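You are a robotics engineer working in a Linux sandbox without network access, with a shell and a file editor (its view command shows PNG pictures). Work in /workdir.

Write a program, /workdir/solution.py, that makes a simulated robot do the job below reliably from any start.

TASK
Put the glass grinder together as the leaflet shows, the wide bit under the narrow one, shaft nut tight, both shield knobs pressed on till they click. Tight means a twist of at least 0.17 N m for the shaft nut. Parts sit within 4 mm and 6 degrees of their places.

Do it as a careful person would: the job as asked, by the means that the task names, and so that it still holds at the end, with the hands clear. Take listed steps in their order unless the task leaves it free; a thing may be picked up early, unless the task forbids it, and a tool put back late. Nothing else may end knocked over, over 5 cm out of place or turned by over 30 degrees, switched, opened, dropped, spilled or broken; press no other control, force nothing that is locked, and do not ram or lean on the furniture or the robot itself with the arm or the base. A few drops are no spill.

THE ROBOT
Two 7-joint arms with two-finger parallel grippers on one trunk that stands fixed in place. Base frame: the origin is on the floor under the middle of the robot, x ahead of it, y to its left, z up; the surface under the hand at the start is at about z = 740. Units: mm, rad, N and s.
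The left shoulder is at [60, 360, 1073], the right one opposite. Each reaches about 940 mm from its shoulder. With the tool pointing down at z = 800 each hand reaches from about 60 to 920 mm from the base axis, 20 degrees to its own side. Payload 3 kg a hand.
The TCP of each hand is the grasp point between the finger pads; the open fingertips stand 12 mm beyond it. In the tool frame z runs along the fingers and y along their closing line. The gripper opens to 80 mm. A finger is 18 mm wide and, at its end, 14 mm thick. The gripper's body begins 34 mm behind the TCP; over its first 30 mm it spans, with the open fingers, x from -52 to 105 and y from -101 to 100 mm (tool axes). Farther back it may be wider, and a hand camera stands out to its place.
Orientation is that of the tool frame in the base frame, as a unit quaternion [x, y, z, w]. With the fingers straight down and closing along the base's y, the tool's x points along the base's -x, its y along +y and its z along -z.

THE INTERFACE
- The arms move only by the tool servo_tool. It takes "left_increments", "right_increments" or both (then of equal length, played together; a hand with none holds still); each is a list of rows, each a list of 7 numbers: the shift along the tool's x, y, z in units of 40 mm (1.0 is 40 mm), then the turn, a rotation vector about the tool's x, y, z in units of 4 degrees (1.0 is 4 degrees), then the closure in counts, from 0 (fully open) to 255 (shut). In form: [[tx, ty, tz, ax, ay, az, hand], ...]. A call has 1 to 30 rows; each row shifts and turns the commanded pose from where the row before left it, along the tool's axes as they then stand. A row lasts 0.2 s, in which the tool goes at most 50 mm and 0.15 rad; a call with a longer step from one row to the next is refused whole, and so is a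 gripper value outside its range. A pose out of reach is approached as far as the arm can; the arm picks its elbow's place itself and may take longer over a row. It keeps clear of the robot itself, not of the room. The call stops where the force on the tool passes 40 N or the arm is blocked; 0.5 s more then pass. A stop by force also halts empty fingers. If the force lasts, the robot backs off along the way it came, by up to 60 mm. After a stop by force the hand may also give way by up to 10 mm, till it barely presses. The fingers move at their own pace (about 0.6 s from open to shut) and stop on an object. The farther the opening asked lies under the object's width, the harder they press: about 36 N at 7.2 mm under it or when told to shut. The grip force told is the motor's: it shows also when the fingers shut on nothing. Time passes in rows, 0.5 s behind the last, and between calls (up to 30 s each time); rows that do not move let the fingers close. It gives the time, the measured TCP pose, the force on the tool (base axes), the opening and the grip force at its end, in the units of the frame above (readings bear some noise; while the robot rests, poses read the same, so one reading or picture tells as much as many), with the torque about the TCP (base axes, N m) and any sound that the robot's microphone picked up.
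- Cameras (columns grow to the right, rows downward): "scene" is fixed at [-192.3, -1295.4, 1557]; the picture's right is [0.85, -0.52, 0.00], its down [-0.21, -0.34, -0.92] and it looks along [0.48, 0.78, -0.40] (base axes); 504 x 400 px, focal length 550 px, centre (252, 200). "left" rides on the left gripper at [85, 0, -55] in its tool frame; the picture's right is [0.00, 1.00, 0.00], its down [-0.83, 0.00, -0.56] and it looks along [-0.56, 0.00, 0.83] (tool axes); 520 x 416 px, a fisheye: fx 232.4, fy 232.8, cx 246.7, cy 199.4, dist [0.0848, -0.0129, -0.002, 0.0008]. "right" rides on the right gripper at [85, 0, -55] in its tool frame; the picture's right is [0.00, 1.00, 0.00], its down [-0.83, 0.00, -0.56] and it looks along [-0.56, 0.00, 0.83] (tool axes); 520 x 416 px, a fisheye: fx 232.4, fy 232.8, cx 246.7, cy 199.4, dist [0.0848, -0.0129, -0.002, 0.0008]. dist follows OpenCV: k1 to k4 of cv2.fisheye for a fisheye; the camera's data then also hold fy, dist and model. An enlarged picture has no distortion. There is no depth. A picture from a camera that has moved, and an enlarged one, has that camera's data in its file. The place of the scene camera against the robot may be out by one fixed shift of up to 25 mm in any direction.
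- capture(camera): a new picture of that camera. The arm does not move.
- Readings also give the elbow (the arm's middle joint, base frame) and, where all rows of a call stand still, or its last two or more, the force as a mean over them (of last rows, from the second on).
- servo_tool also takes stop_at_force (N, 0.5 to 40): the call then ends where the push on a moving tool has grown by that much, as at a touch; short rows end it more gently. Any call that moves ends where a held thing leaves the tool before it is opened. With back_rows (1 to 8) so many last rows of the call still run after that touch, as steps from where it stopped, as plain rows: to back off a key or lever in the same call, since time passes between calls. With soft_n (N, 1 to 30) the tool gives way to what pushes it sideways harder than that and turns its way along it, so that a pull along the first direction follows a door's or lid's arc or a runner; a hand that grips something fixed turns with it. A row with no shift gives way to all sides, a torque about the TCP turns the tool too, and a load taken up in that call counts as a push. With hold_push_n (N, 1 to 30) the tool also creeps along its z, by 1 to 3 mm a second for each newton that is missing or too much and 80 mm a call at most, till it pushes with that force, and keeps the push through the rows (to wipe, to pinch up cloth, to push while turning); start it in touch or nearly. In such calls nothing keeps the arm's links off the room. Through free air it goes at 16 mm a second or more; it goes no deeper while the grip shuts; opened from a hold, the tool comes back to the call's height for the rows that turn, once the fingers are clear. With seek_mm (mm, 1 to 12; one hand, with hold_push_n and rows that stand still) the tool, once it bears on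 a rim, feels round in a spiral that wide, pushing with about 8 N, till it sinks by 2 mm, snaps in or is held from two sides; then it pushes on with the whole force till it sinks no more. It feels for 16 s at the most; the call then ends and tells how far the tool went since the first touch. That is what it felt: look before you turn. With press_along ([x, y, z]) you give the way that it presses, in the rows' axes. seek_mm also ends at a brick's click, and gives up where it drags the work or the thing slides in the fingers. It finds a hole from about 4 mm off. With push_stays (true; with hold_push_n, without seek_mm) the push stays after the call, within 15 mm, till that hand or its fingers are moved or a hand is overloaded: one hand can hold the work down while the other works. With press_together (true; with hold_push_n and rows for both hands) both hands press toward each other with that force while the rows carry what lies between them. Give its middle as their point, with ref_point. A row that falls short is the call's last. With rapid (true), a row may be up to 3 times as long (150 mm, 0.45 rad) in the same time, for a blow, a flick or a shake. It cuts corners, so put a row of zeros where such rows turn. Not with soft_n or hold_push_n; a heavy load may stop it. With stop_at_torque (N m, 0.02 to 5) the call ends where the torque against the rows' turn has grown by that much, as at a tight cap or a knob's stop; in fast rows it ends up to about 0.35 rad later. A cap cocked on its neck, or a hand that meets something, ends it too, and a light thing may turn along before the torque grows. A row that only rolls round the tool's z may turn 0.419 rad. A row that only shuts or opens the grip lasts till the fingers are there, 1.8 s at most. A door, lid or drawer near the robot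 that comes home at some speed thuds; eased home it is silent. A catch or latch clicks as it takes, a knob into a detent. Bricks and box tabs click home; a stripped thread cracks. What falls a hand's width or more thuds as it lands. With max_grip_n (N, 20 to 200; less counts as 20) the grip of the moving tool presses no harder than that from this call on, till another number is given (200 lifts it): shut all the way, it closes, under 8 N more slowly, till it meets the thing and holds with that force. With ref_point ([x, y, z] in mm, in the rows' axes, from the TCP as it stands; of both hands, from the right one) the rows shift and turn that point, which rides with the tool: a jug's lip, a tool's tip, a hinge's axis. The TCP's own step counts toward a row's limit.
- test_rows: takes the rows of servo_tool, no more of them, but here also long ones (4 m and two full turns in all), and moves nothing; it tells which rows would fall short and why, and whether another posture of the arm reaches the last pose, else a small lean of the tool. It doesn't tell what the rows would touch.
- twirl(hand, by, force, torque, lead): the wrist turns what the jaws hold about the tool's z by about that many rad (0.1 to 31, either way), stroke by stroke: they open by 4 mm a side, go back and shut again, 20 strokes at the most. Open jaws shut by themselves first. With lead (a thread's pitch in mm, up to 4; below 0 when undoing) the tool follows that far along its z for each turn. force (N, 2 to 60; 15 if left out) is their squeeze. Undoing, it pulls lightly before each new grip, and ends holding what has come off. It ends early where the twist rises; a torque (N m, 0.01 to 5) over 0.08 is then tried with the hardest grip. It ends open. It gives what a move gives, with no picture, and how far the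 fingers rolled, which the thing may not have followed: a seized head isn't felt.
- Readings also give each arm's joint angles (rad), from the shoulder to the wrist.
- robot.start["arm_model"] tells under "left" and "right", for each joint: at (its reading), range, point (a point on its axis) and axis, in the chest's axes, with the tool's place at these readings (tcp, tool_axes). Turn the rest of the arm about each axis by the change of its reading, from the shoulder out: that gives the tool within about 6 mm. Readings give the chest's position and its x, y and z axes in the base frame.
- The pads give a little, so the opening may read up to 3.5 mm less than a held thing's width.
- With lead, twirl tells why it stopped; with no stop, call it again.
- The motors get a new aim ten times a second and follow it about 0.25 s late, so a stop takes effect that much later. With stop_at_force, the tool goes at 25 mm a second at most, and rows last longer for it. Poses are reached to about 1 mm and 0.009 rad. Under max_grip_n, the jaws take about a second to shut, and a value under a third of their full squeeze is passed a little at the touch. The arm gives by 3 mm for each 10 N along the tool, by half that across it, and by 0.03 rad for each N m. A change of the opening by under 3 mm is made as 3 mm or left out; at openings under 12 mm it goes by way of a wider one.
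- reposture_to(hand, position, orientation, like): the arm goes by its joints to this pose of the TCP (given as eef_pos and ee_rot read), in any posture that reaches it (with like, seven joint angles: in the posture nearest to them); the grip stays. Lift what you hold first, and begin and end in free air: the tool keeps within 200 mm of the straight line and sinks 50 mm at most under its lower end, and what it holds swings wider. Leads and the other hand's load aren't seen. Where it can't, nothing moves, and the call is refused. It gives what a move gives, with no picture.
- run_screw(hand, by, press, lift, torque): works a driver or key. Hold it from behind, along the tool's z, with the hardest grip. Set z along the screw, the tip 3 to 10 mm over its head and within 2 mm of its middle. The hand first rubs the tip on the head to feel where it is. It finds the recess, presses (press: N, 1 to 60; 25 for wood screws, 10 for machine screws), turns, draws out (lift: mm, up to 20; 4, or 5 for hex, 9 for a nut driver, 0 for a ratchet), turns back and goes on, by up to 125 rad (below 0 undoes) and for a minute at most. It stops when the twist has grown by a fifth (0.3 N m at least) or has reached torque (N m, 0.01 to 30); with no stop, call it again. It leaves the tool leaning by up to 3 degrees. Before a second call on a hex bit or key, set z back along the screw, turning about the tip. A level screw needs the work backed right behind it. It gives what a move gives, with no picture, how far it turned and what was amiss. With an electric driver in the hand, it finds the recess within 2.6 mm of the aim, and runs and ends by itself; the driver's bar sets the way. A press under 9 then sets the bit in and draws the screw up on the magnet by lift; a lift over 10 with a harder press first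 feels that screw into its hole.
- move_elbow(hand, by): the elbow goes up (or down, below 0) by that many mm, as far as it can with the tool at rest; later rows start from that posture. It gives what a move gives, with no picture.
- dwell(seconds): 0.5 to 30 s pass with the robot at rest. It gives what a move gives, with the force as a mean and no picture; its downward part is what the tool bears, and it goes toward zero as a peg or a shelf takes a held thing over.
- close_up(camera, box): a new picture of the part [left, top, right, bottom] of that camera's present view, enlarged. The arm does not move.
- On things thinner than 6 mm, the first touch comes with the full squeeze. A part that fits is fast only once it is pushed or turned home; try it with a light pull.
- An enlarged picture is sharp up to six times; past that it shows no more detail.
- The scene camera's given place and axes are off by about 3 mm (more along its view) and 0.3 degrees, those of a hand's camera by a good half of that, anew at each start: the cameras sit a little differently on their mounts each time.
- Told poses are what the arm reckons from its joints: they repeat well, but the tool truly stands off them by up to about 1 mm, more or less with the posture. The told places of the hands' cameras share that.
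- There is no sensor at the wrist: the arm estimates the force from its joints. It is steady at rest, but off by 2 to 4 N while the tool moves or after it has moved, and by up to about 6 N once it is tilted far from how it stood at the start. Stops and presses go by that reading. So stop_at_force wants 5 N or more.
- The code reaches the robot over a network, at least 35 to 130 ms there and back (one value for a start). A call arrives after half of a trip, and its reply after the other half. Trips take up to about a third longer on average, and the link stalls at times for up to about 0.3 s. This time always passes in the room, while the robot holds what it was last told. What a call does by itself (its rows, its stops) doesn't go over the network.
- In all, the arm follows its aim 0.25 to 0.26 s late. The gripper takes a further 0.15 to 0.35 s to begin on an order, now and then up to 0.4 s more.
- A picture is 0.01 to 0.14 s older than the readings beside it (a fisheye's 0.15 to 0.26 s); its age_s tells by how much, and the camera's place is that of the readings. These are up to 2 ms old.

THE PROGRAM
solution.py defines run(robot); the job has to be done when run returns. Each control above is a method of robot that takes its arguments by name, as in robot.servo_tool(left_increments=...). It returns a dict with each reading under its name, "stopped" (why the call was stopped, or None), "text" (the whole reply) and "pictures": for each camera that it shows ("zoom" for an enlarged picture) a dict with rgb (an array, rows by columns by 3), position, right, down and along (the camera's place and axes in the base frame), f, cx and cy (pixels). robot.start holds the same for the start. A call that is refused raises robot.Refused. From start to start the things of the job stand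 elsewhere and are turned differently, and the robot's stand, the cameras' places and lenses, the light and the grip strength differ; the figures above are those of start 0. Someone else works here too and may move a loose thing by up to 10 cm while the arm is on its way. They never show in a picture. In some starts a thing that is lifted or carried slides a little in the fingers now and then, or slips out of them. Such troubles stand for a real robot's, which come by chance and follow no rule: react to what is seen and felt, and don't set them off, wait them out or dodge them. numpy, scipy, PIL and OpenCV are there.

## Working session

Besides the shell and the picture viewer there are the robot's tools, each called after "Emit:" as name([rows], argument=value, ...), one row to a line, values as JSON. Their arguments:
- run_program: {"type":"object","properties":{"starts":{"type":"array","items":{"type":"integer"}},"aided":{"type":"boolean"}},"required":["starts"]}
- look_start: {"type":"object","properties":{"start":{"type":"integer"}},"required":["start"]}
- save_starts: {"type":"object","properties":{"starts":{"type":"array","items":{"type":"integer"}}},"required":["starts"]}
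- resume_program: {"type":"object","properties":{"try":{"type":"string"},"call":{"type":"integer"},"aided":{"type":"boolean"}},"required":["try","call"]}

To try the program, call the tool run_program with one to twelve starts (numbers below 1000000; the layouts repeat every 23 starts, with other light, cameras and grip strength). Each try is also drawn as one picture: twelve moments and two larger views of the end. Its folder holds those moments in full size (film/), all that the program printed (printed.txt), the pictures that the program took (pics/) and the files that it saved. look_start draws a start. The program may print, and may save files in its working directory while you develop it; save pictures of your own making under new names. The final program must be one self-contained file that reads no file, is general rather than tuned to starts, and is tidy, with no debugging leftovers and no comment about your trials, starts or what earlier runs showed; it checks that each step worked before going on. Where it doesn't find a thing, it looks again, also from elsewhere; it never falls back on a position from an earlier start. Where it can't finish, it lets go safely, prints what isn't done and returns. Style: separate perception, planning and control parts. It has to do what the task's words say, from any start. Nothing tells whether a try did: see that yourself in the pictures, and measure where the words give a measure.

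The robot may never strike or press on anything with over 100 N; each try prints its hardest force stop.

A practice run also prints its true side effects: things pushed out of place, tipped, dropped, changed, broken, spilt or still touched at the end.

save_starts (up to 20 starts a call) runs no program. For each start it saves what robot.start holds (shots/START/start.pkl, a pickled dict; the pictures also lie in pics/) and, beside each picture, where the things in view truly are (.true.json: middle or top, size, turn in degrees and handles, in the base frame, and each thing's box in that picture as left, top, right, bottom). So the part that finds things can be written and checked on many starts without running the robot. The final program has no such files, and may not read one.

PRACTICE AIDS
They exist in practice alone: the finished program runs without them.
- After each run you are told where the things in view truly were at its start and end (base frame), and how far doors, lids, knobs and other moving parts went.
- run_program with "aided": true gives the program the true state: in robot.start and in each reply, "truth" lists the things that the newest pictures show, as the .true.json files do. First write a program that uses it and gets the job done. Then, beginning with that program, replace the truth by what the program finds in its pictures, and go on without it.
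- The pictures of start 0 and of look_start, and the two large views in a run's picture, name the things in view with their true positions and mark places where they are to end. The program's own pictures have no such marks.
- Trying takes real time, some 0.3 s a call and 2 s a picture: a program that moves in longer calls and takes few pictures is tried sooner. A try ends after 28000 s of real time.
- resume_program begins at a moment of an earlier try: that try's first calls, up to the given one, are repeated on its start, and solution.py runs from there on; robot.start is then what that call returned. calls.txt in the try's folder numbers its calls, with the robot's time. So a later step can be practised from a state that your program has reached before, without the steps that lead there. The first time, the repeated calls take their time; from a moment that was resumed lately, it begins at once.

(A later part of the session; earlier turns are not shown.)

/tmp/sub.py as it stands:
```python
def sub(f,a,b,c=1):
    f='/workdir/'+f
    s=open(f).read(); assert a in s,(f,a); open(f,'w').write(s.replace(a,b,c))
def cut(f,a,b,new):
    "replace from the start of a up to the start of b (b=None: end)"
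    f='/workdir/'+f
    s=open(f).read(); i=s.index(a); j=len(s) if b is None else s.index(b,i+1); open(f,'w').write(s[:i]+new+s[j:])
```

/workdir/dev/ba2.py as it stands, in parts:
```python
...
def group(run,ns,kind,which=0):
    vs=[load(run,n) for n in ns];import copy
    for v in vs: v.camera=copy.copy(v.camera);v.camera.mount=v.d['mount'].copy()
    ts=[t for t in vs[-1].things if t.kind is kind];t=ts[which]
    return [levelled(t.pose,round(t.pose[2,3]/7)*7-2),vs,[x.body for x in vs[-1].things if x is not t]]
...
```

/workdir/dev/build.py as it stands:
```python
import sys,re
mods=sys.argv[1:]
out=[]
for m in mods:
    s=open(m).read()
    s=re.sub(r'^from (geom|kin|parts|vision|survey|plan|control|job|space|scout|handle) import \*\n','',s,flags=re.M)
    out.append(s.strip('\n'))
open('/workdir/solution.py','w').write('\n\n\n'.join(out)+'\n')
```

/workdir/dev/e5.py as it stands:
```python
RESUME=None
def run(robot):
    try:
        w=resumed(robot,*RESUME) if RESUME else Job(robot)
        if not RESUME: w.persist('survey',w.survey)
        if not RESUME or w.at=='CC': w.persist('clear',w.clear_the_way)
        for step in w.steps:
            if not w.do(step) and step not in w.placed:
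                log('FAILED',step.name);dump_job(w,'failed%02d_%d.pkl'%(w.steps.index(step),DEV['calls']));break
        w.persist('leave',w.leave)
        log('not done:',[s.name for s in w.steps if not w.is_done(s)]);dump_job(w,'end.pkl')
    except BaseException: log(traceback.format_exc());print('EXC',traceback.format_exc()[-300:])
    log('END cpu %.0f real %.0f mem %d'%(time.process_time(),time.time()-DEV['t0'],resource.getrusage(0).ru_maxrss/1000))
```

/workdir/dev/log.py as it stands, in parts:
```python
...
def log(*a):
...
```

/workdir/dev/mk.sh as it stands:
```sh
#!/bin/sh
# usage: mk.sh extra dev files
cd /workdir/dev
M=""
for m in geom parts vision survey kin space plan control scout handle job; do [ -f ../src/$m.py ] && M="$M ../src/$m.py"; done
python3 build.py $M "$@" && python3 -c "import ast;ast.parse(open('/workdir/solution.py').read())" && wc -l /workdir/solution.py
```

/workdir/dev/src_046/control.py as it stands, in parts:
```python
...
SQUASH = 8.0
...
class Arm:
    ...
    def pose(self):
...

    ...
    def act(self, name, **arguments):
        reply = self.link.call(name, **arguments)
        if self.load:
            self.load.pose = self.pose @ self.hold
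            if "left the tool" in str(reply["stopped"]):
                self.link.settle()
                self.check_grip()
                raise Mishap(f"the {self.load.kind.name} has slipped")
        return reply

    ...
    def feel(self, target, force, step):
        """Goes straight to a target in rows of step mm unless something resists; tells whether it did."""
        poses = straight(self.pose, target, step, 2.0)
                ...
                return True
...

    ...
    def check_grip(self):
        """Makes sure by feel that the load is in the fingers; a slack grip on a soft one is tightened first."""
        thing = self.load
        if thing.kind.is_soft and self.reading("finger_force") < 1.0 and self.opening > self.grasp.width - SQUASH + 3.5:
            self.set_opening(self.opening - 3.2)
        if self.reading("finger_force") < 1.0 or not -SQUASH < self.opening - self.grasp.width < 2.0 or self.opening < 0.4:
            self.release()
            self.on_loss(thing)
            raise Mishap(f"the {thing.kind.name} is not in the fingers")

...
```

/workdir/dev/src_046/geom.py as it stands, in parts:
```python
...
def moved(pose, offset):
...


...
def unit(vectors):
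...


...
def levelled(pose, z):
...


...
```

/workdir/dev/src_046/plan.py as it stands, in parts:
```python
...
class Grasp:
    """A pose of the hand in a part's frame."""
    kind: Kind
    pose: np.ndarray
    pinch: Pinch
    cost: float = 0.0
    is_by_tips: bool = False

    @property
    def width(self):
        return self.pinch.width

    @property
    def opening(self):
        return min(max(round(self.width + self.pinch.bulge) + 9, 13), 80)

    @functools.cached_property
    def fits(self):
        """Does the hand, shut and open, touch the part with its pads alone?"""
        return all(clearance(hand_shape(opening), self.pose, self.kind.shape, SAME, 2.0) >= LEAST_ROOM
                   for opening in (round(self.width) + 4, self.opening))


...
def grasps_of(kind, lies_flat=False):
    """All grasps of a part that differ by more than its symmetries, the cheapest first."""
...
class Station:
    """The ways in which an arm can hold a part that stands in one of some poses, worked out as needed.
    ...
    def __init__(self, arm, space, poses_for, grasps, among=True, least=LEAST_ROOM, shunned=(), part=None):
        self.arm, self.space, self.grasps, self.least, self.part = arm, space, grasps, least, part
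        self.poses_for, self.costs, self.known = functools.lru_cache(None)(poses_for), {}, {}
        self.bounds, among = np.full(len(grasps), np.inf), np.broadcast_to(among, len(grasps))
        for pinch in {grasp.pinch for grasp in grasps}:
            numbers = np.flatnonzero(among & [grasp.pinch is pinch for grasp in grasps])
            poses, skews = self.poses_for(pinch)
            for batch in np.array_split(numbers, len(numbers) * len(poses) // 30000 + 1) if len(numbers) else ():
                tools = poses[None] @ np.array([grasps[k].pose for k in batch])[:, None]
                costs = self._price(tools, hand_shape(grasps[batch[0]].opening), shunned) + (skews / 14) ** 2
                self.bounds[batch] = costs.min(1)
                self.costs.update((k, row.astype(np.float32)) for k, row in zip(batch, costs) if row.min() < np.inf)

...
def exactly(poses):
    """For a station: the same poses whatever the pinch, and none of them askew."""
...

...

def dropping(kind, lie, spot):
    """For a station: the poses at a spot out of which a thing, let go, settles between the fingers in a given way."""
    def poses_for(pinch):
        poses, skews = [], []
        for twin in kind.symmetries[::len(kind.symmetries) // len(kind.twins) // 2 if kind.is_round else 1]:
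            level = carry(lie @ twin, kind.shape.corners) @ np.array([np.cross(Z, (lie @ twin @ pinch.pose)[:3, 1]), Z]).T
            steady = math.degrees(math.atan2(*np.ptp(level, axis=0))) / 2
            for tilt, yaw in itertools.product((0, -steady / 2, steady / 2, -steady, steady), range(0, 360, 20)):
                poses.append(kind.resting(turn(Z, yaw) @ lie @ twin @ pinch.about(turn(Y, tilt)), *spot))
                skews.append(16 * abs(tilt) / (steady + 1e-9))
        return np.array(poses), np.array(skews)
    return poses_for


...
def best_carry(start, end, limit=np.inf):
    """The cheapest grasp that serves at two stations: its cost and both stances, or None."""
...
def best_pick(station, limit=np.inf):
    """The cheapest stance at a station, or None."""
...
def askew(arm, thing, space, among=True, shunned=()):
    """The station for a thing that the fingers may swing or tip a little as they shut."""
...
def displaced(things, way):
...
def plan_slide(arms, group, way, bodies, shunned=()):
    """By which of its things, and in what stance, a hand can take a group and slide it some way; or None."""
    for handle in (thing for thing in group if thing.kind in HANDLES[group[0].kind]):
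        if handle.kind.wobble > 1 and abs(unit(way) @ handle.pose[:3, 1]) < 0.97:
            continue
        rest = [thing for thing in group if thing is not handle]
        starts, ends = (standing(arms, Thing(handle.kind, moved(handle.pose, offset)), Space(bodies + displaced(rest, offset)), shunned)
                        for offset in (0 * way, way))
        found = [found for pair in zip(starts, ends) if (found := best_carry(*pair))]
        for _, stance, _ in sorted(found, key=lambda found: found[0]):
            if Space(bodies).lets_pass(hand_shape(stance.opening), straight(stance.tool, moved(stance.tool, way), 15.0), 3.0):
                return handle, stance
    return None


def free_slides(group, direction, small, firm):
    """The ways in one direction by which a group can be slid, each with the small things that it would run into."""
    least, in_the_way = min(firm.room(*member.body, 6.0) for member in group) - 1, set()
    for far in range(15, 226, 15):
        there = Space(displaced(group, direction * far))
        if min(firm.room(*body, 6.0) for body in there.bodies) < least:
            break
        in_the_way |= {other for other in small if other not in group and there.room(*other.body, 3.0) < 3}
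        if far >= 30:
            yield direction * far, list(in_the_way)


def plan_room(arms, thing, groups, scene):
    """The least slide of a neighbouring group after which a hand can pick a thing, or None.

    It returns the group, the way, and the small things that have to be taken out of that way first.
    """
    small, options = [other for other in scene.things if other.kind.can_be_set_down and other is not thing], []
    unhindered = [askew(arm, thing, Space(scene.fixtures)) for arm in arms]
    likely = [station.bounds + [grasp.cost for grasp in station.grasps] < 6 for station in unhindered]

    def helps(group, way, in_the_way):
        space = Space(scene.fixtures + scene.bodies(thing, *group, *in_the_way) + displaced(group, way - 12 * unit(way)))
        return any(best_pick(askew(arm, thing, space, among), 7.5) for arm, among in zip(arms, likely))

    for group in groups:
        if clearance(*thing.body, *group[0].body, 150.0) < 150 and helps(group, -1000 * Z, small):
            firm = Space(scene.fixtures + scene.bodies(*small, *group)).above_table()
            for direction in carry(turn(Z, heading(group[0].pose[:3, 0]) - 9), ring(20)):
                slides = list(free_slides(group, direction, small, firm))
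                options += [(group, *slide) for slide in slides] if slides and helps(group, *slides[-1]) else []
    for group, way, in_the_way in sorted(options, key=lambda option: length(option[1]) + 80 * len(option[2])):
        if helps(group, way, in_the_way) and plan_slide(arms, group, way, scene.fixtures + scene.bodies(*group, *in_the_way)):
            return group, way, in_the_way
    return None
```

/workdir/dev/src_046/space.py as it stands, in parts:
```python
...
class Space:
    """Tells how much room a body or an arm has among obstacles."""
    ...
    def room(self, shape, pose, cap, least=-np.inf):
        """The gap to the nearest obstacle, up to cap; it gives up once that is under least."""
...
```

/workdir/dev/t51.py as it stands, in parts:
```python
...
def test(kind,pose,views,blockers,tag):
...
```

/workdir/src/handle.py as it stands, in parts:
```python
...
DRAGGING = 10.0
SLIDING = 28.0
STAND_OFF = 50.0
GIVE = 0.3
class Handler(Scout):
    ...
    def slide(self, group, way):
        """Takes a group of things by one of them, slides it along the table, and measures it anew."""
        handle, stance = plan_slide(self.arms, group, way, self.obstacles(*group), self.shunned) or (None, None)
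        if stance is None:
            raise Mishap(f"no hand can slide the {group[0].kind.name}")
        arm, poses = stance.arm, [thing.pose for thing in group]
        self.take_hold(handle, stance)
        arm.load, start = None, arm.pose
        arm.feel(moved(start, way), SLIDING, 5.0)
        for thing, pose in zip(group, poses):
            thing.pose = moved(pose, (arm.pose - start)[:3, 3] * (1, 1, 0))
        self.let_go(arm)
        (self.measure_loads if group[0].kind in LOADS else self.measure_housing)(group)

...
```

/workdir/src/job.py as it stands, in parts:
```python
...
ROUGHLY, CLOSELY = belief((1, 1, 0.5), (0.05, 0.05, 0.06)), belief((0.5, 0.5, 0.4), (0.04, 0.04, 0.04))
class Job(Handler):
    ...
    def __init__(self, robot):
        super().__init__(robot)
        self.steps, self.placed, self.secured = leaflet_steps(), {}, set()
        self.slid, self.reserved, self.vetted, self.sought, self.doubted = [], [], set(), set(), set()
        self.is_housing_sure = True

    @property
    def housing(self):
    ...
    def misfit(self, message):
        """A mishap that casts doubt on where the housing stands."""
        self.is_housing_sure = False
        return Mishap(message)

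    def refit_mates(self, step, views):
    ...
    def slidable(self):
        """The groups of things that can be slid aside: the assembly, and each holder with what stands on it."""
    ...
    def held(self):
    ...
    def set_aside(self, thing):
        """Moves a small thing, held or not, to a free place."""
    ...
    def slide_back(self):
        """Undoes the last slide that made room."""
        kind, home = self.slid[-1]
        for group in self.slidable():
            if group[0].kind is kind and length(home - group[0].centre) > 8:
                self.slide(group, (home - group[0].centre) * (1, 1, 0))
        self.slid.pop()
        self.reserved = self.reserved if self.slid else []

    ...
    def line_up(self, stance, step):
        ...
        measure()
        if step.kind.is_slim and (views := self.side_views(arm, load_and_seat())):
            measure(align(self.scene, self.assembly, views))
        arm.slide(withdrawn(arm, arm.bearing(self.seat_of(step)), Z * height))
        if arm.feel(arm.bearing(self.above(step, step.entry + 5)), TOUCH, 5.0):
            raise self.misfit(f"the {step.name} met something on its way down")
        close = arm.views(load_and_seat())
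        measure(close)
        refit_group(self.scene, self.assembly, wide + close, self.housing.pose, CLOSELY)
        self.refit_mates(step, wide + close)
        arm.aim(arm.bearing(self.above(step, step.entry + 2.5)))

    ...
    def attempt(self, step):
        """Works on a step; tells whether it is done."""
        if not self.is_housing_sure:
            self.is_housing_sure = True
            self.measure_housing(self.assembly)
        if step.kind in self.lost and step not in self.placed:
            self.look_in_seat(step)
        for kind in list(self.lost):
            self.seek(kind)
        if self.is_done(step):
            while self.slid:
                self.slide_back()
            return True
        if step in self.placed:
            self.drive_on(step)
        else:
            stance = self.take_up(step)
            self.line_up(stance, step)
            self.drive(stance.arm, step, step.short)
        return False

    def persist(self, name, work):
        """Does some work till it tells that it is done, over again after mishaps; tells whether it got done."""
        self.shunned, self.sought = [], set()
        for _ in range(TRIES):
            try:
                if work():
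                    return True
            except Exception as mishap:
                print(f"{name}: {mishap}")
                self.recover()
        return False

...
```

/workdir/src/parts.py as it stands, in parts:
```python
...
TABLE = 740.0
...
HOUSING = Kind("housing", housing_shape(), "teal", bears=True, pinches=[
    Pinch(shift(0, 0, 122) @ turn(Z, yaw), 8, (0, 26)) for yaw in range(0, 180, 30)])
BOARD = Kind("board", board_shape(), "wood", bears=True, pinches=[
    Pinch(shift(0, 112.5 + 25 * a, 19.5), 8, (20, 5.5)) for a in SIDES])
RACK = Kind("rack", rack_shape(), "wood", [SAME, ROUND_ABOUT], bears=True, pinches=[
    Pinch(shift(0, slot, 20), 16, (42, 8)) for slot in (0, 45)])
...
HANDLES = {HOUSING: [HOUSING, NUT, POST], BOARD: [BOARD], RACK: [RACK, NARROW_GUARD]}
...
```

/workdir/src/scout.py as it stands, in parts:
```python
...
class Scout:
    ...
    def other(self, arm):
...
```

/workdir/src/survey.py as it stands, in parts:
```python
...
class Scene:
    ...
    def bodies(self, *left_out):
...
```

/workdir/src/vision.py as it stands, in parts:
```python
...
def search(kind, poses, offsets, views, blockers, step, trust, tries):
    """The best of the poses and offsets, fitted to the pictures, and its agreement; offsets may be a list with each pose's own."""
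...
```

View /tmp/m.png

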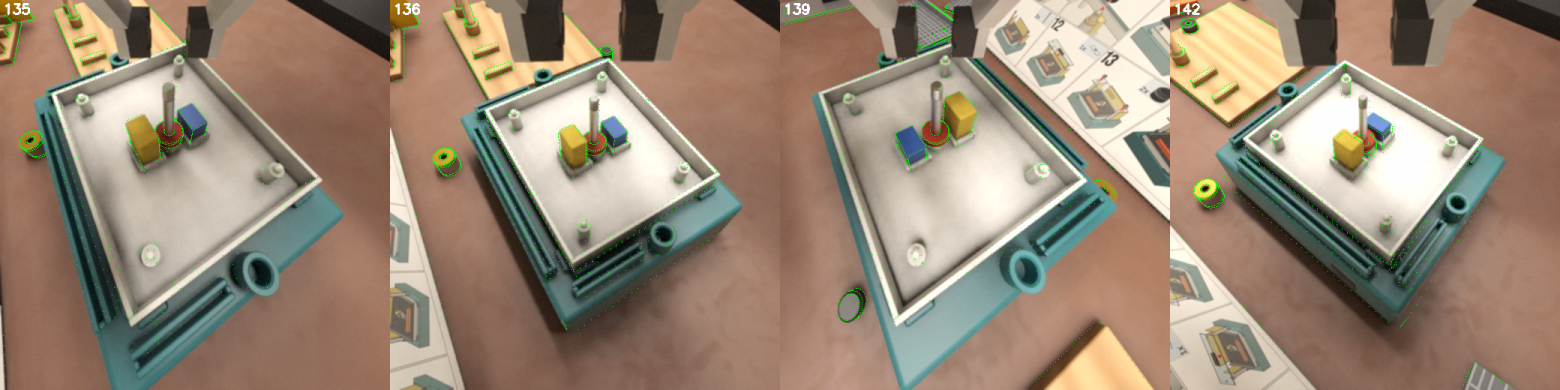

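```bash
cd /workdir/runs; python3 - <<'EOF'
import re,glob,collections
D=collections.defaultdict(collections.Counter)
for f in glob.glob('04[246]_*/log.txt'):
    k=None
    for l in open(f):
        m=re.search(r'route (.*?) \[',l)
        if m: k=m[1]
        m=re.search(r'   grip ([\d.]+) ([\d.]+)',l)
        if m and k: D[k][round(float(m[1])*2)/2]+=1
for k,c in D.items(): print(k,sorted(c.items()))
EOF
```

```text
water tray [(0.0, 4), (2.5, 40), (3.0, 61)]
shaft seal [(0.0, 1), (8.0, 6), (20.5, 4), (21.0, 1), (21.5, 41), (22.0, 37), (22.5, 42), (23.0, 15), (23.5, 2)]
filler block [(0.0, 1), (2.5, 2), (15.0, 9), (15.5, 6), (16.0, 3), (23.0, 80), (23.5, 34), (24.0, 3)]
wick sponge [(10.0, 3), (13.0, 3), (13.5, 12), (14.0, 6), (17.0, 1), (18.5, 3), (19.5, 3), (20.0, 4), (20.5, 24), (21.0, 54), (21.5, 26), (22.0, 2), (39.5, 3)]
wide bit [(0.0, 2), (8.0, 6), (23.0, 34), (23.5, 5), (24.0, 8), (24.5, 34), (25.0, 18)]
narrow bit [(0.0, 3), (14.5, 3), (15.0, 25), (15.5, 13), (16.0, 42), (16.5, 8), (19.5, 3)]
shaft nut [(0.0, 1), (22.5, 22), (23.0, 25), (23.5, 11), (24.0, 46)]
work grid [(0.0, 8), (3.0, 115), (3.5, 66)]
fence [(0.0, 3), (11.0, 91), (11.5, 25), (12.0, 1), (15.0, 12), (15.5, 9)]
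wide guard [(3.0, 113)]
narrow guard [(0.0, 9), (2.0, 8), (2.5, 21), (3.0, 181), (24.5, 1), (54.5, 3), (55.0, 12), (55.5, 3), (56.0, 5)]
shield post [(0.0, 4), (10.5, 3), (11.5, 44), (12.0, 123), (23.5, 1)]
eye shield [(0.0, 3), (11.0, 1), (11.5, 66), (12.0, 8), (59.5, 5), (60.0, 6)]
shield knob [(0.0, 3), (2.5, 2), (8.0, 1), (18.5, 70), (19.0, 100)]
```

```bash
cd /workdir && cat > /tmp/ed.py <<'EOF'
from sub import *
# grip check
sub('src/control.py','''        self.check_grip()

    def check_grip(self):''','''        self.check_grip(SQUASH if thing.kind.is_soft else SQUASH / 2)

    def check_grip(self, squash=SQUASH):''')
sub('src/control.py','not -SQUASH < self.opening - self.grasp.width < 2.0','not -squash < self.opening - self.grasp.width < 2.0')
# slides
sub('src/handle.py','SLIDING = 28.0\n','SLIDING = {HOUSING: 38.0, BOARD: 28.0, RACK: 28.0}\n')
sub('src/handle.py','arm.feel(moved(start, way), SLIDING, 5.0)','arm.feel(moved(start, way), SLIDING[group[0].kind], 5.0)')
sub('src/plan.py','// 30000 + 1) if len(numbers) else ():','// 30000 + 1) if len(numbers) * len(poses) else ():')
sub('src/plan.py','def dropping(kind','''def broadside(kind, pose, way, least):
    """For a station: the poses of a thing in which a pinch closes along a way, by at least some cosine."""
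    def poses_for(pinch):
        poses = pose @ kind.symmetries
        return exactly(poses[abs((poses @ pinch.pose)[:, :3, 1] @ unit(way)) >= least])(pinch)
    return poses_for


def dropping(kind''')
cut('src/plan.py','    for handle in (thing for thing in group if thing.kind in HANDLES','        for _, stance, _ in sorted','''    for handle in (thing for thing in group if thing.kind in HANDLES[group[0].kind]):
        if handle.kind.wobble > 1 and abs(unit(way) @ handle.pose[:3, 1]) < 0.97:
            continue
        rest, least = [thing for thing in group if thing is not handle], 0.85 * (group[0].kind is HOUSING)
        stations = ([Station(arm, Space(bodies + displaced(rest, offset)), broadside(handle.kind, moved(handle.pose, offset), way, least),
                             grasps_of(handle.kind), shunned=shunned) for offset in (0 * way, way)] for arm in arms)
        found = [found for pair in stations if (found := best_carry(*pair))]
''')
cut('src/plan.py','def free_slides(','def plan_room(','''def free_slides(group, direction, small, firm, can_be_picked):
    """The ways in one direction by which a group can be slid, each with the small things that it would run into."""
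    least, in_the_way = min(firm.room(*member.body, 6.0) for member in group) - 1, set()
    for far in range(15, 226, 15):
        there = Space(displaced(group, direction * far))
        in_the_way |= {other for other in small if other not in group and there.room(*other.body, 3.0) < 3}
        if min(firm.room(*body, 6.0) for body in there.bodies) < least or not all(map(can_be_picked, in_the_way)):
            break
        if far >= 30:
            yield direction * far, list(in_the_way)


''')
sub('src/plan.py','''    def helps(group, way, in_the_way):''','''    @functools.cache
    def can_be_picked(other):
        return any(best_pick(askew(arm, other, Space(scene.fixtures + scene.bodies(other)))) for arm in arms)

    def helps(group, way, in_the_way):''')
sub('src/plan.py','free_slides(group, direction, small, firm))','free_slides(group, direction, small, firm, can_be_picked))')
sub('src/job.py','''        for group in self.slidable():
            if group[0].kind is kind''','''        for group in self.slidable() * 2:
            if group[0].kind is kind''')
# drift
sub('src/job.py','wide + close, self.housing.pose, CLOSELY)','wide + close, levelled(self.housing.pose, TABLE), CLOSELY)')
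# fallback
sub('src/job.py','''        self.is_housing_sure = True

    @property''','''        self.is_housing_sure, self.misfits = True, 0

    @property''')
sub('src/job.py','''        self.is_housing_sure = False
''','''        self.is_housing_sure = False
        self.misfits += 1
''')
sub('src/job.py','''        if step.kind in self.lost and step not in self.placed:''','''        if self.misfits >= 3 and self.held() and self.held().kind.can_be_set_down:
            self.misfits = 0
            self.set_aside(self.held())
        if step.kind in self.lost and step not in self.placed:''')
sub('src/job.py','self.shunned, self.sought = [], set()','self.shunned, self.sought, self.misfits = [], set(), 0')
EOF
PYTHONPATH=/tmp python3 /tmp/ed.py; python3 --version; cd dev; python3 und.py; ls ../runs | grep "^s[0-9]" | tr '\n' ' '; time python3 t22.py 046_start31 042_start8
```

```text
Python 3.13.15
unused globals ['_mi', 'rel']
unused methods []
unknown self attrs []
s0 s1 s10 s11 s12 s13 s14 s15 s16 s17 s18 s19 s2 s20 s21 s22 s3 s4 s5 s6 s7 s8 s9 046_start31 OUT-seal:[knob>rr4>[sponge>lr10>housing[-90,0]>rr5(30s) OUT-bit:housing[-9,29]>lr7(25s) tray:l1 seal:l2>regrip block:lr7>r1 sponge:lr5>l1 bit:l2 bit:r1 nut:rr5>l1 grid:l2 grid:ld23>l1 fence:r1 guard:r2 guard:r2 guard:r1 post:l1 post:r1 shield:l0 knob:l1 knob:l2
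042_start8 OUT-seal:housing[18,24]>rr6(17s) OUT-bit:housing[-9,29]>lr6(31s) tray:l1 seal:l2>regrip block:lr7>r1 sponge:rr11>rr5>l1 bit:l2 bit:l1 nut:rr4>l1 grid:l2 grid:ld23>l1 fence:r1 guard:r2 guard:r2 guard:r1 post:l1 post:r1 shield:l0 knob:l2 knob:l3
real	3m22.376s
user	3m20.573s
sys	0m0.114s
```

```bash
cd /workdir/dev; ./mk.sh log.py e5.py; rm -rf src_047; cp -r ../src src_047
```

```text
3355 /workdir/solution.py
```

Emit:
run_program(starts=[46,47,48,49,52,53,54,58], aided=true)

```text
start 46: the program ran to its end; ended at 927 s after 581 calls; force stops 0; side effects: none; picture: runs/047_start46/film.png
truly, at the start (base frame, mm): grinder housing middle [665.0, 190.0, 815.0], turned -1.0 degrees; water tray middle [565.0, 450.0, 755.0], turned 41.0 degrees; work grid middle [765.0, 392.0, 748.0], turned 8.0 degrees; work grid middle [780.0, 604.0, 748.0], turned -29.0 degrees; shaft seal middle [400.0, 170.0, 744.0], turned -33.0 degrees; wide grinding bit middle [585.0, -269.0, 752.0], turned 155.0 degrees; narrow grinding bit middle [544.0, -246.0, 750.0], turned 91.0 degrees; wick sponge middle [805.0, -13.0, 761.0], turned -162.0 degrees; filler block middle [744.0, -120.0, 752.0], turned 79.0 degrees; straight fence middle [700.0, 13.0, 759.0], turned -161.0 degrees; wide splash guard middle [855.0, -192.0, 794.0], turned 3.0 degrees; narrow splash guard middle [850.0, -102.0, 794.0], turned 3.0 degrees; shield post middle [673.0, -130.0, 818.0], turned -91.0 degrees; narrow splash guard middle [853.0, -147.0, 794.0], turned 3.0 degrees; shield post middle [672.0, -185.0, 818.0], turned -91.0 degrees; eye shield middle [563.0, 656.0, 750.0], turned -177.0 degrees
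truly, at the end (base frame, mm): grinder housing middle [665.0, 190.0, 815.0], turned -1.0 degrees; water tray middle [665.0, 186.0, 825.0], turned -1.0 degrees; work grid middle [765.0, 392.0, 748.0], turned 8.0 degrees; work grid middle [780.0, 604.0, 748.0], turned -29.0 degrees; shaft seal middle [665.0, 185.0, 850.0], turned -39.0 degrees; wide grinding bit middle [585.0, -269.0, 752.0], turned 155.0 degrees; narrow grinding bit middle [544.0, -246.0, 750.0], turned 91.0 degrees; wick sponge middle [805.0, -13.0, 761.0], turned -162.0 degrees; filler block middle [744.0, -120.0, 752.0], turned 79.0 degrees; straight fence middle [700.0, 13.0, 759.0], turned -161.0 degrees; wide splash guard middle [855.0, -192.0, 794.0], turned 3.0 degrees; narrow splash guard middle [850.0, -102.0, 794.0], turned 3.0 degrees; shield post middle [673.0, -130.0, 818.0], turned -91.0 degrees; narrow splash guard middle [853.0, -147.0, 794.0], turned 3.0 degrees; shield post middle [672.0, -185.0, 818.0], turned -91.0 degrees; eye shield middle [563.0, 656.0, 750.0], turned -177.0 degrees
water tray: <lambda>() takes 1 positional argument but 2 were given
shaft seal: <lambda>() takes 1 positional argument but 2 were given
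shaft seal: <lambda>() takes 1 positional argument but 2 were given
shaft seal: <lambda>() takes 1 positional argument but 2 were given
shaft seal: <lambda>() takes 1 positional argument but 2 were given
shaft seal: <lambda>() takes 1 positional argument but 2 were given
shaft seal: <lambda>() takes 1 positional argument but 2 were given
shaft seal: <lambda>() takes 1 positional argument but 2 were given
shaft seal: <lambda>() takes 1 positional argument but 2 were given
shaft seal: <lambda>() takes 1 positional argument but 2 were given
shaft seal: <lambda>() takes 1 positional argument but 2 were given
shaft seal: <lambda>() takes 1 positional argument but 2 were given
shaft seal: <lambda>() takes 1 positional argument but 2 were given
shaft seal: <lambda>() takes 1 positional argument but 2 were given

start 47: the program ran to its end; ended at 507 s after 301 calls; force stops 0; side effects: grinder base is still touched; picture: runs/047_start47/film.png
truly, at the start (base frame, mm): grinder housing middle [740.0, 141.0, 815.0], turned -90.0 degrees; water tray middle [561.0, 412.0, 755.0], turned -3.0 degrees; work grid middle [731.0, 362.0, 748.0], turned 11.0 degrees; work grid middle [896.0, 437.0, 748.0], turned -95.0 degrees; shaft seal middle [619.0, -94.0, 758.0], turned -54.0 degrees; wide grinding bit middle [834.0, -30.0, 752.0], turned 115.0 degrees; narrow grinding bit middle [638.0, -183.0, 764.0], turned 116.0 degrees; wick sponge middle [627.0, -286.0, 761.0], turned -43.0 degrees; filler block middle [558.0, -89.0, 752.0], turned -117.0 degrees; straight fence middle [720.0, -43.0, 768.0], turned 135.0 degrees; wide splash guard middle [887.0, -271.0, 794.0], turned 6.0 degrees; narrow splash guard middle [879.0, -181.0, 794.0], turned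 6.0 degrees; shield post middle [729.0, -167.0, 818.0], turned -89.0 degrees; narrow splash guard middle [883.0, -226.0, 794.0], turned 6.0 degrees; shield post middle [730.0, -222.0, 818.0], turned -89.0 degrees; eye shield middle [780.0, 610.0, 750.0], turned -27.0 degrees
truly, at the end (base frame, mm): grinder housing middle [377.0, 6.0, 817.0], turned -86.0 degrees; water tray middle [372.0, 5.0, 827.0], turned -86.0 degrees; work grid middle [731.0, 362.0, 748.0], turned 11.0 degrees; work grid middle [896.0, 437.0, 748.0], turned -95.0 degrees; shaft seal middle [619.0, -94.0, 758.0], turned -54.0 degrees; wide grinding bit middle [834.0, -30.0, 752.0], turned 115.0 degrees; narrow grinding bit middle [638.0, -183.0, 764.0], turned 116.0 degrees; wick sponge middle [627.0, -286.0, 761.0], turned -43.0 degrees; filler block middle [558.0, -89.0, 752.0], turned -117.0 degrees; straight fence middle [720.0, -43.0, 768.0], turned 135.0 degrees; wide splash guard middle [887.0, -271.0, 794.0], turned 6.0 degrees; narrow splash guard middle [879.0, -181.0, 794.0], turned 6.0 degrees; shield post middle [729.0, -167.0, 818.0], turned -89.0 degrees; narrow splash guard middle [883.0, -226.0, 794.0], turned 6.0 degrees; shield post middle [730.0, -222.0, 818.0], turned -89.0 degrees; eye shield middle [780.0, 610.0, 750.0], turned -27.0 degrees
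clear: <lambda>() takes 1 positional argument but 2 were given
clear: list index out of range
clear: list index out of range
clear: list index out of range
clear: list index out of range
clear: list index out of range
clear: list index out of range
clear: list index out of range
clear: list index out of range
clear: list index out of range
clear: list index out of range
clear: list index out of range
clear: list index out of range
clear: list index out of range
water tray: <lambda>() takes 1 positional argument but 2 were given
water tray: <lambda>() takes 1 positional argument but 2 were given
water tray: the left arm finds no way
EXC ts)
  File "solution.py", line 3229, in call
    if time.time()-DEV['t0']>DEV.get('cap',5000) or DEV.get('mish',0)>DEV.get('most',16): raise DevCap('dev cap')
                                                                                          ^^^^^^^^^^^^^^^^^^^^^^^
<run_path>.DevCap: dev cap

start 48: the program ran to its end; ended at 543 s after 309 calls; force stops 0; side effects: grinder tray is still touched; picture: runs/047_start48/film.png
truly, at the start (base frame, mm): grinder housing middle [649.0, 250.0, 815.0], turned -91.0 degrees; water tray middle [533.0, 495.0, 755.0], turned -26.0 degrees; work grid middle [717.0, 532.0, 748.0], turned 6.0 degrees; work grid middle [897.0, 616.0, 748.0], turned 120.0 degrees; shaft seal middle [800.0, 170.0, 744.0], turned -42.0 degrees; wide grinding bit middle [486.0, 219.0, 752.0], turned 160.0 degrees; narrow grinding bit middle [591.0, 96.0, 748.0], turned 4.0 degrees; wick sponge middle [486.0, -147.0, 761.0], turned 61.0 degrees; filler block middle [729.0, -166.0, 752.0], turned -36.0 degrees; straight fence middle [733.0, -209.0, 752.0], turned 179.0 degrees;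 wide splash guard middle [897.0, -128.0, 794.0], turned -4.0 degrees; narrow splash guard middle [903.0, -38.0, 794.0], turned -4.0 degrees; shield post middle [675.0, -80.0, 818.0], turned -90.0 degrees; narrow splash guard middle [900.0, -83.0, 794.0], turned -4.0 degrees; shield post middle [675.0, -135.0, 818.0], turned -90.0 degrees; eye shield middle [659.0, 722.0, 750.0], turned -29.0 degrees
truly, at the end (base frame, mm): grinder housing middle [380.0, -23.0, 818.0], turned -91.0 degrees; water tray middle [373.0, -22.0, 845.0], turned -90.0 degrees; work grid middle [717.0, 532.0, 748.0], turned 6.0 degrees; work grid middle [897.0, 616.0, 748.0], turned 120.0 degrees; shaft seal middle [800.0, 170.0, 744.0], turned -42.0 degrees; wide grinding bit middle [486.0, 219.0, 752.0], turned 160.0 degrees; narrow grinding bit middle [591.0, 96.0, 748.0], turned 4.0 degrees; wick sponge middle [486.0, -147.0, 761.0], turned 61.0 degrees; filler block middle [729.0, -166.0, 752.0], turned -36.0 degrees; straight fence middle [733.0, -209.0, 752.0], turned 179.0 degrees; wide splash guard middle [897.0, -128.0, 794.0], turned -4.0 degrees; narrow splash guard middle [903.0, -38.0, 794.0], turned -4.0 degrees; shield post middle [675.0, -80.0, 818.0], turned -90.0 degrees; narrow splash guard middle [900.0, -83.0, 794.0], turned -4.0 degrees; shield post middle [675.0, -135.0, 818.0], turned -90.0 degrees; eye shield middle [659.0, 722.0, 750.0], turned -29.0 degrees
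clear: <lambda>() takes 1 positional argument but 2 were given
clear: list index out of range
clear: list index out of range
clear: list index out of range
clear: list index out of range
clear: list index out of range
clear: list index out of range
clear: list index out of range
clear: list index out of range
clear: list index out of range
clear: list index out of range
clear: list index out of range
clear: list index out of range
clear: list index out of range
water tray: <lambda>() takes 1 positional argument but 2 were given
water tray: the water tray met something on its way down
water tray: the water tray does not go into its seat
EXC ts)
  File "solution.py", line 3229, in call
    if time.time()-DEV['t0']>DEV.get('cap',5000) or DEV.get('mish',0)>DEV.get('most',16): raise DevCap('dev cap')
                                                                                          ^^^^^^^^^^^^^^^^^^^^^^^
<run_path>.DevCap: dev cap

start 49: the program ran to its end; ended at 897 s after 562 calls; force stops 0; side effects: none; picture: runs/047_start49/film.png
truly, at the start (base frame, mm): grinder housing middle [650.0, 254.0, 815.0], turned 15.0 degrees; water tray middle [605.0, 491.0, 755.0], turned -94.0 degrees; work grid middle [760.0, 515.0, 748.0], turned 0.0 degrees; work grid middle [906.0, 527.0, 748.0], turned -99.0 degrees; shaft seal middle [461.0, 314.0, 744.0], turned -72.0 degrees; wide grinding bit middle [540.0, 16.0, 766.0], turned -156.0 degrees; narrow grinding bit middle [724.0, 84.0, 748.0], turned 120.0 degrees; wick sponge middle [774.0, 43.0, 761.0], turned -129.0 degrees; filler block middle [587.0, 91.0, 748.0], turned -17.0 degrees; straight fence middle [552.0, -113.0, 766.0], turned -87.0 degrees; wide splash guard middle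 [921.0, -127.0, 794.0], turned 26.0 degrees; narrow splash guard middle [882.0, -46.0, 794.0], turned 26.0 degrees; shield post middle [675.0, -80.0, 818.0], turned -90.0 degrees; narrow splash guard middle [902.0, -87.0, 794.0], turned 26.0 degrees; shield post middle [675.0, -135.0, 818.0], turned -90.0 degrees; eye shield middle [572.0, 700.0, 750.0], turned 6.0 degrees
truly, at the end (base frame, mm): grinder housing middle [650.0, 254.0, 815.0], turned 15.0 degrees; water tray middle [652.0, 248.0, 825.0], turned -165.0 degrees; work grid middle [760.0, 515.0, 748.0], turned 0.0 degrees; work grid middle [906.0, 527.0, 748.0], turned -99.0 degrees; shaft seal middle [652.0, 249.0, 853.0], turned 7.0 degrees; wide grinding bit middle [540.0, 16.0, 766.0], turned -156.0 degrees; narrow grinding bit middle [724.0, 84.0, 748.0], turned 120.0 degrees; wick sponge middle [774.0, 43.0, 761.0], turned -129.0 degrees; filler block middle [587.0, 91.0, 748.0], turned -17.0 degrees; straight fence middle [552.0, -113.0, 766.0], turned -87.0 degrees; wide splash guard middle [921.0, -127.0, 794.0], turned 26.0 degrees; narrow splash guard middle [882.0, -46.0, 794.0], turned 26.0 degrees; shield post middle [675.0, -80.0, 818.0], turned -90.0 degrees; narrow splash guard middle [902.0, -87.0, 794.0], turned 26.0 degrees; shield post middle [675.0, -135.0, 818.0], turned -90.0 degrees; eye shield middle [572.0, 700.0, 750.0], turned 6.0 degrees
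water tray: <lambda>() takes 1 positional argument but 2 were given
shaft seal: <lambda>() takes 1 positional argument but 2 were given
shaft seal: <lambda>() takes 1 positional argument but 2 were given
shaft seal: <lambda>() takes 1 positional argument but 2 were given
shaft seal: <lambda>() takes 1 positional argument but 2 were given
shaft seal: <lambda>() takes 1 positional argument but 2 were given
shaft seal: <lambda>() takes 1 positional argument but 2 were given
shaft seal: <lambda>() takes 1 positional argument but 2 were given
shaft seal: <lambda>() takes 1 positional argument but 2 were given
shaft seal: <lambda>() takes 1 positional argument but 2 were given
shaft seal: <lambda>() takes 1 positional argument but 2 were given
shaft seal: <lambda>() takes 1 positional argument but 2 were given
shaft seal: <lambda>() takes 1 positional argument but 2 were given
shaft seal: <lambda>() takes 1 positional argument but 2 were given

start 52: the program ran to its end; ended at 991 s after 587 calls; force stops 0; side effects: none; picture: runs/047_start52/film.png
truly, at the start (base frame, mm): grinder housing middle [538.0, 176.0, 815.0], turned -172.0 degrees; water tray middle [538.0, 458.0, 755.0], turned -73.0 degrees; work grid middle [720.0, 506.0, 748.0], turned -16.0 degrees; work grid middle [920.0, 519.0, 748.0], turned -67.0 degrees; shaft seal middle [638.0, -16.0, 758.0], turned -125.0 degrees; wide grinding bit middle [480.0, 14.0, 752.0], turned -123.0 degrees; narrow grinding bit middle [692.0, -88.0, 764.0], turned -85.0 degrees; wick sponge middle [503.0, -43.0, 761.0], turned -24.0 degrees; filler block middle [867.0, -238.0, 752.0], turned 9.0 degrees; straight fence middle [539.0, -228.0, 746.0], turned 116.0 degrees; wide splash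 guard middle [842.0, -184.0, 794.0], turned 0.0 degrees; narrow splash guard middle [843.0, -94.0, 794.0], turned 0.0 degrees; shield post middle [682.0, -122.0, 818.0], turned -89.0 degrees; narrow splash guard middle [843.0, -139.0, 794.0], turned 0.0 degrees; shield post middle [683.0, -177.0, 818.0], turned -89.0 degrees; eye shield middle [621.0, 683.0, 750.0], turned 169.0 degrees
truly, at the end (base frame, mm): grinder housing middle [538.0, 176.0, 815.0], turned -172.0 degrees; water tray middle [537.0, 181.0, 825.0], turned 8.0 degrees; work grid middle [720.0, 506.0, 748.0], turned -16.0 degrees; work grid middle [920.0, 519.0, 748.0], turned -67.0 degrees; shaft seal middle [537.0, 181.0, 852.0], turned -14.0 degrees; wide grinding bit middle [480.0, 14.0, 752.0], turned -123.0 degrees; narrow grinding bit middle [692.0, -88.0, 764.0], turned -85.0 degrees; wick sponge middle [503.0, -43.0, 761.0], turned -24.0 degrees; filler block middle [867.0, -238.0, 752.0], turned 9.0 degrees; straight fence middle [539.0, -228.0, 746.0], turned 116.0 degrees; wide splash guard middle [842.0, -184.0, 794.0], turned 0.0 degrees; narrow splash guard middle [843.0, -94.0, 794.0], turned 0.0 degrees; shield post middle [682.0, -122.0, 818.0], turned -89.0 degrees; narrow splash guard middle [843.0, -139.0, 794.0], turned 0.0 degrees; shield post middle [683.0, -177.0, 818.0], turned -89.0 degrees; eye shield middle [621.0, 683.0, 750.0], turned 169.0 degrees
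water tray: <lambda>() takes 1 positional argument but 2 were given
shaft seal: <lambda>() takes 1 positional argument but 2 were given
shaft seal: <lambda>() takes 1 positional argument but 2 were given
shaft seal: <lambda>() takes 1 positional argument but 2 were given
shaft seal: <lambda>() takes 1 positional argument but 2 were given
shaft seal: <lambda>() takes 1 positional argument but 2 were given
shaft seal: <lambda>() takes 1 positional argument but 2 were given
shaft seal: <lambda>() takes 1 positional argument but 2 were given
shaft seal: <lambda>() takes 1 positional argument but 2 were given
shaft seal: <lambda>() takes 1 positional argument but 2 were given
shaft seal: <lambda>() takes 1 positional argument but 2 were given
shaft seal: <lambda>() takes 1 positional argument but 2 were given
shaft seal: <lambda>() takes 1 positional argument but 2 were given
shaft seal: <lambda>() takes 1 positional argument but 2 were given

start 53: the program ran to its end; ended at 1021 s after 616 calls; force stops 1, the hardest at 40 N; side effects: none; picture: runs/047_start53/film.png
truly, at the start (base frame, mm): grinder housing middle [697.0, 212.0, 815.0], turned -179.0 degrees; water tray middle [591.0, 430.0, 755.0], turned -98.0 degrees; work grid middle [769.0, 409.0, 748.0], turned -8.0 degrees; work grid middle [929.0, 467.0, 748.0], turned 96.0 degrees; shaft seal middle [507.0, -109.0, 758.0], turned 1.0 degrees; wide grinding bit middle [477.0, -180.0, 752.0], turned 90.0 degrees; narrow grinding bit middle [811.0, -25.0, 750.0], turned 150.0 degrees; wick sponge middle [476.0, -54.0, 748.0], turned 91.0 degrees; filler block middle [532.0, 207.0, 752.0], turned 167.0 degrees; straight fence middle [519.0, 63.0, 752.0], turned -164.0 degrees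; wide splash guard middle [792.0, -207.0, 794.0], turned 4.0 degrees; narrow splash guard middle [785.0, -117.0, 794.0], turned 4.0 degrees; shield post middle [653.0, -130.0, 818.0], turned -89.0 degrees; narrow splash guard middle [788.0, -162.0, 794.0], turned 4.0 degrees; shield post middle [654.0, -185.0, 818.0], turned -89.0 degrees; eye shield middle [703.0, 665.0, 750.0], turned -136.0 degrees
truly, at the end (base frame, mm): grinder housing middle [697.0, 212.0, 815.0], turned -179.0 degrees; water tray middle [696.0, 218.0, 825.0], turned 2.0 degrees; work grid middle [769.0, 409.0, 748.0], turned -8.0 degrees; work grid middle [929.0, 467.0, 748.0], turned 96.0 degrees; shaft seal middle [697.0, 217.0, 848.0], turned -66.0 degrees; wide grinding bit middle [477.0, -180.0, 752.0], turned 90.0 degrees; narrow grinding bit middle [811.0, -25.0, 750.0], turned 150.0 degrees; wick sponge middle [476.0, -54.0, 748.0], turned 91.0 degrees; filler block middle [532.0, 207.0, 752.0], turned 167.0 degrees; straight fence middle [519.0, 63.0, 752.0], turned -164.0 degrees; wide splash guard middle [792.0, -207.0, 794.0], turned 4.0 degrees; narrow splash guard middle [785.0, -117.0, 794.0], turned 4.0 degrees; shield post middle [653.0, -130.0, 818.0], turned -89.0 degrees; narrow splash guard middle [788.0, -162.0, 794.0], turned 4.0 degrees; shield post middle [654.0, -185.0, 818.0], turned -89.0 degrees; eye shield middle [703.0, 665.0, 750.0], turned -136.0 degrees
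water tray: <lambda>() takes 1 positional argument but 2 were given
shaft seal: <lambda>() takes 1 positional argument but 2 were given
shaft seal: <lambda>() takes 1 positional argument but 2 were given
shaft seal: <lambda>() takes 1 positional argument but 2 were given
shaft seal: <lambda>() takes 1 positional argument but 2 were given
shaft seal: <lambda>() takes 1 positional argument but 2 were given
shaft seal: <lambda>() takes 1 positional argument but 2 were given
shaft seal: <lambda>() takes 1 positional argument but 2 were given
shaft seal: <lambda>() takes 1 positional argument but 2 were given
shaft seal: <lambda>() takes 1 positional argument but 2 were given
shaft seal: <lambda>() takes 1 positional argument but 2 were given
shaft seal: <lambda>() takes 1 positional argument but 2 were given
shaft seal: <lambda>() takes 1 positional argument but 2 were given
shaft seal: <lambda>() takes 1 positional argument but 2 were given

start 54: the program ran to its end; ended at 583 s after 339 calls; force stops 0; side effects: grinder base is still touched; picture: runs/047_start54/film.png
truly, at the start (base frame, mm): grinder housing middle [655.0, 130.0, 815.0], turned -90.0 degrees; water tray middle [577.0, 372.0, 755.0], turned -164.0 degrees; work grid middle [770.0, 437.0, 748.0], turned 7.0 degrees; work grid middle [927.0, 453.0, 748.0], turned -63.0 degrees; shaft seal middle [715.0, -7.0, 744.0], turned -55.0 degrees; wide grinding bit middle [785.0, 40.0, 752.0], turned 15.0 degrees; narrow grinding bit middle [489.0, -270.0, 750.0], turned 151.0 degrees; wick sponge middle [553.0, -5.0, 752.0], turned -175.0 degrees; filler block middle [549.0, -288.0, 748.0], turned 31.0 degrees; straight fence middle [614.0, -321.0, 752.0], turned 155.0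 degrees; wide splash guard middle [824.0, -266.0, 794.0], turned -12.0 degrees; narrow splash guard middle [843.0, -178.0, 794.0], turned -12.0 degrees; shield post middle [675.0, -180.0, 818.0], turned -90.0 degrees; narrow splash guard middle [834.0, -222.0, 794.0], turned -12.0 degrees; shield post middle [675.0, -235.0, 818.0], turned -90.0 degrees; eye shield middle [639.0, 602.0, 750.0], turned -1.0 degrees
truly, at the end (base frame, mm): grinder housing middle [374.0, 5.0, 815.0], turned -90.0 degrees; water tray middle [369.0, 5.0, 825.0], turned -90.0 degrees; work grid middle [770.0, 437.0, 748.0], turned 7.0 degrees; work grid middle [927.0, 453.0, 748.0], turned -63.0 degrees; shaft seal middle [715.0, -7.0, 744.0], turned -55.0 degrees; wide grinding bit middle [785.0, 40.0, 752.0], turned 15.0 degrees; narrow grinding bit middle [489.0, -270.0, 750.0], turned 151.0 degrees; wick sponge middle [553.0, -5.0, 752.0], turned -175.0 degrees; filler block middle [549.0, -288.0, 748.0], turned 31.0 degrees; straight fence middle [614.0, -321.0, 752.0], turned 155.0 degrees; wide splash guard middle [824.0, -266.0, 794.0], turned -12.0 degrees; narrow splash guard middle [843.0, -178.0, 794.0], turned -12.0 degrees; shield post middle [675.0, -180.0, 818.0], turned -90.0 degrees; narrow splash guard middle [834.0, -222.0, 794.0], turned -12.0 degrees; shield post middle [675.0, -235.0, 818.0], turned -90.0 degrees; eye shield middle [639.0, 602.0, 750.0], turned -1.0 degrees
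clear: <lambda>() takes 1 positional argument but 2 were given
clear: list index out of range
clear: list index out of range
clear: list index out of range
clear: list index out of range
clear: list index out of range
clear: list index out of range
clear: list index out of range
clear: list index out of range
clear: list index out of range
clear: list index out of range
clear: list index out of range
clear: list index out of range
clear: list index out of range
water tray: <lambda>() takes 1 positional argument but 2 were given
water tray: <lambda>() takes 1 positional argument but 2 were given
water tray: the left arm finds no way
EXC ts)
  File "solution.py", line 3229, in call
    if time.time()-DEV['t0']>DEV.get('cap',5000) or DEV.get('mish',0)>DEV.get('most',16): raise DevCap('dev cap')
                                                                                          ^^^^^^^^^^^^^^^^^^^^^^^
<run_path>.DevCap: dev cap

start 58: the program ran to its end; ended at 932 s after 558 calls; force stops 0; side effects: none; picture: runs/047_start58/film.png
truly, at the start (base frame, mm): grinder housing middle [680.0, 298.0, 815.0], turned -3.0 degrees; water tray middle [520.0, 545.0, 755.0], turned 14.0 degrees; work grid middle [708.0, 499.0, 748.0], turned -13.0 degrees; work grid middle [901.0, 580.0, 748.0], turned -153.0 degrees; shaft seal middle [604.0, -12.0, 758.0], turned 84.0 degrees; wide grinding bit middle [728.0, 87.0, 752.0], turned -19.0 degrees; narrow grinding bit middle [522.0, 263.0, 750.0], turned -8.0 degrees; wick sponge middle [508.0, -92.0, 761.0], turned -127.0 degrees; filler block middle [653.0, -156.0, 752.0], turned 170.0 degrees; straight fence middle [878.0, -154.0, 752.0], turned 18.0 degrees; wide splash guard middle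 [822.0, -85.0, 794.0], turned 6.0 degrees; narrow splash guard middle [812.0, 5.0, 794.0], turned 6.0 degrees; shield post middle [675.0, -30.0, 818.0], turned -90.0 degrees; narrow splash guard middle [817.0, -40.0, 794.0], turned 6.0 degrees; shield post middle [675.0, -85.0, 818.0], turned -90.0 degrees; eye shield middle [597.0, 755.0, 750.0], turned 164.0 degrees
truly, at the end (base frame, mm): grinder housing middle [680.0, 298.0, 815.0], turned -3.0 degrees; water tray middle [681.0, 293.0, 825.0], turned -3.0 degrees; work grid middle [708.0, 499.0, 748.0], turned -13.0 degrees; work grid middle [901.0, 580.0, 748.0], turned -153.0 degrees; shaft seal middle [680.0, 294.0, 852.0], turned 109.0 degrees; wide grinding bit middle [728.0, 87.0, 752.0], turned -19.0 degrees; narrow grinding bit middle [522.0, 263.0, 750.0], turned -8.0 degrees; wick sponge middle [508.0, -92.0, 761.0], turned -127.0 degrees; filler block middle [653.0, -156.0, 752.0], turned 170.0 degrees; straight fence middle [878.0, -154.0, 752.0], turned 18.0 degrees; wide splash guard middle [822.0, -85.0, 794.0], turned 6.0 degrees; narrow splash guard middle [812.0, 5.0, 794.0], turned 6.0 degrees; shield post middle [675.0, -30.0, 818.0], turned -90.0 degrees; narrow splash guard middle [817.0, -40.0, 794.0], turned 6.0 degrees; shield post middle [675.0, -85.0, 818.0], turned -90.0 degrees; eye shield middle [597.0, 755.0, 750.0], turned 164.0 degrees
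water tray: <lambda>() takes 1 positional argument but 2 were given
shaft seal: <lambda>() takes 1 positional argument but 2 were given
shaft seal: <lambda>() takes 1 positional argument but 2 were given
shaft seal: <lambda>() takes 1 positional argument but 2 were given
shaft seal: <lambda>() takes 1 positional argument but 2 were given
shaft seal: <lambda>() takes 1 positional argument but 2 were given
shaft seal: <lambda>() takes 1 positional argument but 2 were given
shaft seal: <lambda>() takes 1 positional argument but 2 were given
shaft seal: <lambda>() takes 1 positional argument but 2 were given
shaft seal: <lambda>() takes 1 positional argument but 2 were given
shaft seal: <lambda>() takes 1 positional argument but 2 were given
shaft seal: <lambda>() takes 1 positional argument but 2 were given
shaft seal: <lambda>() takes 1 positional argument but 2 were given
shaft seal: <lambda>() takes 1 positional argument but 2 were given
```

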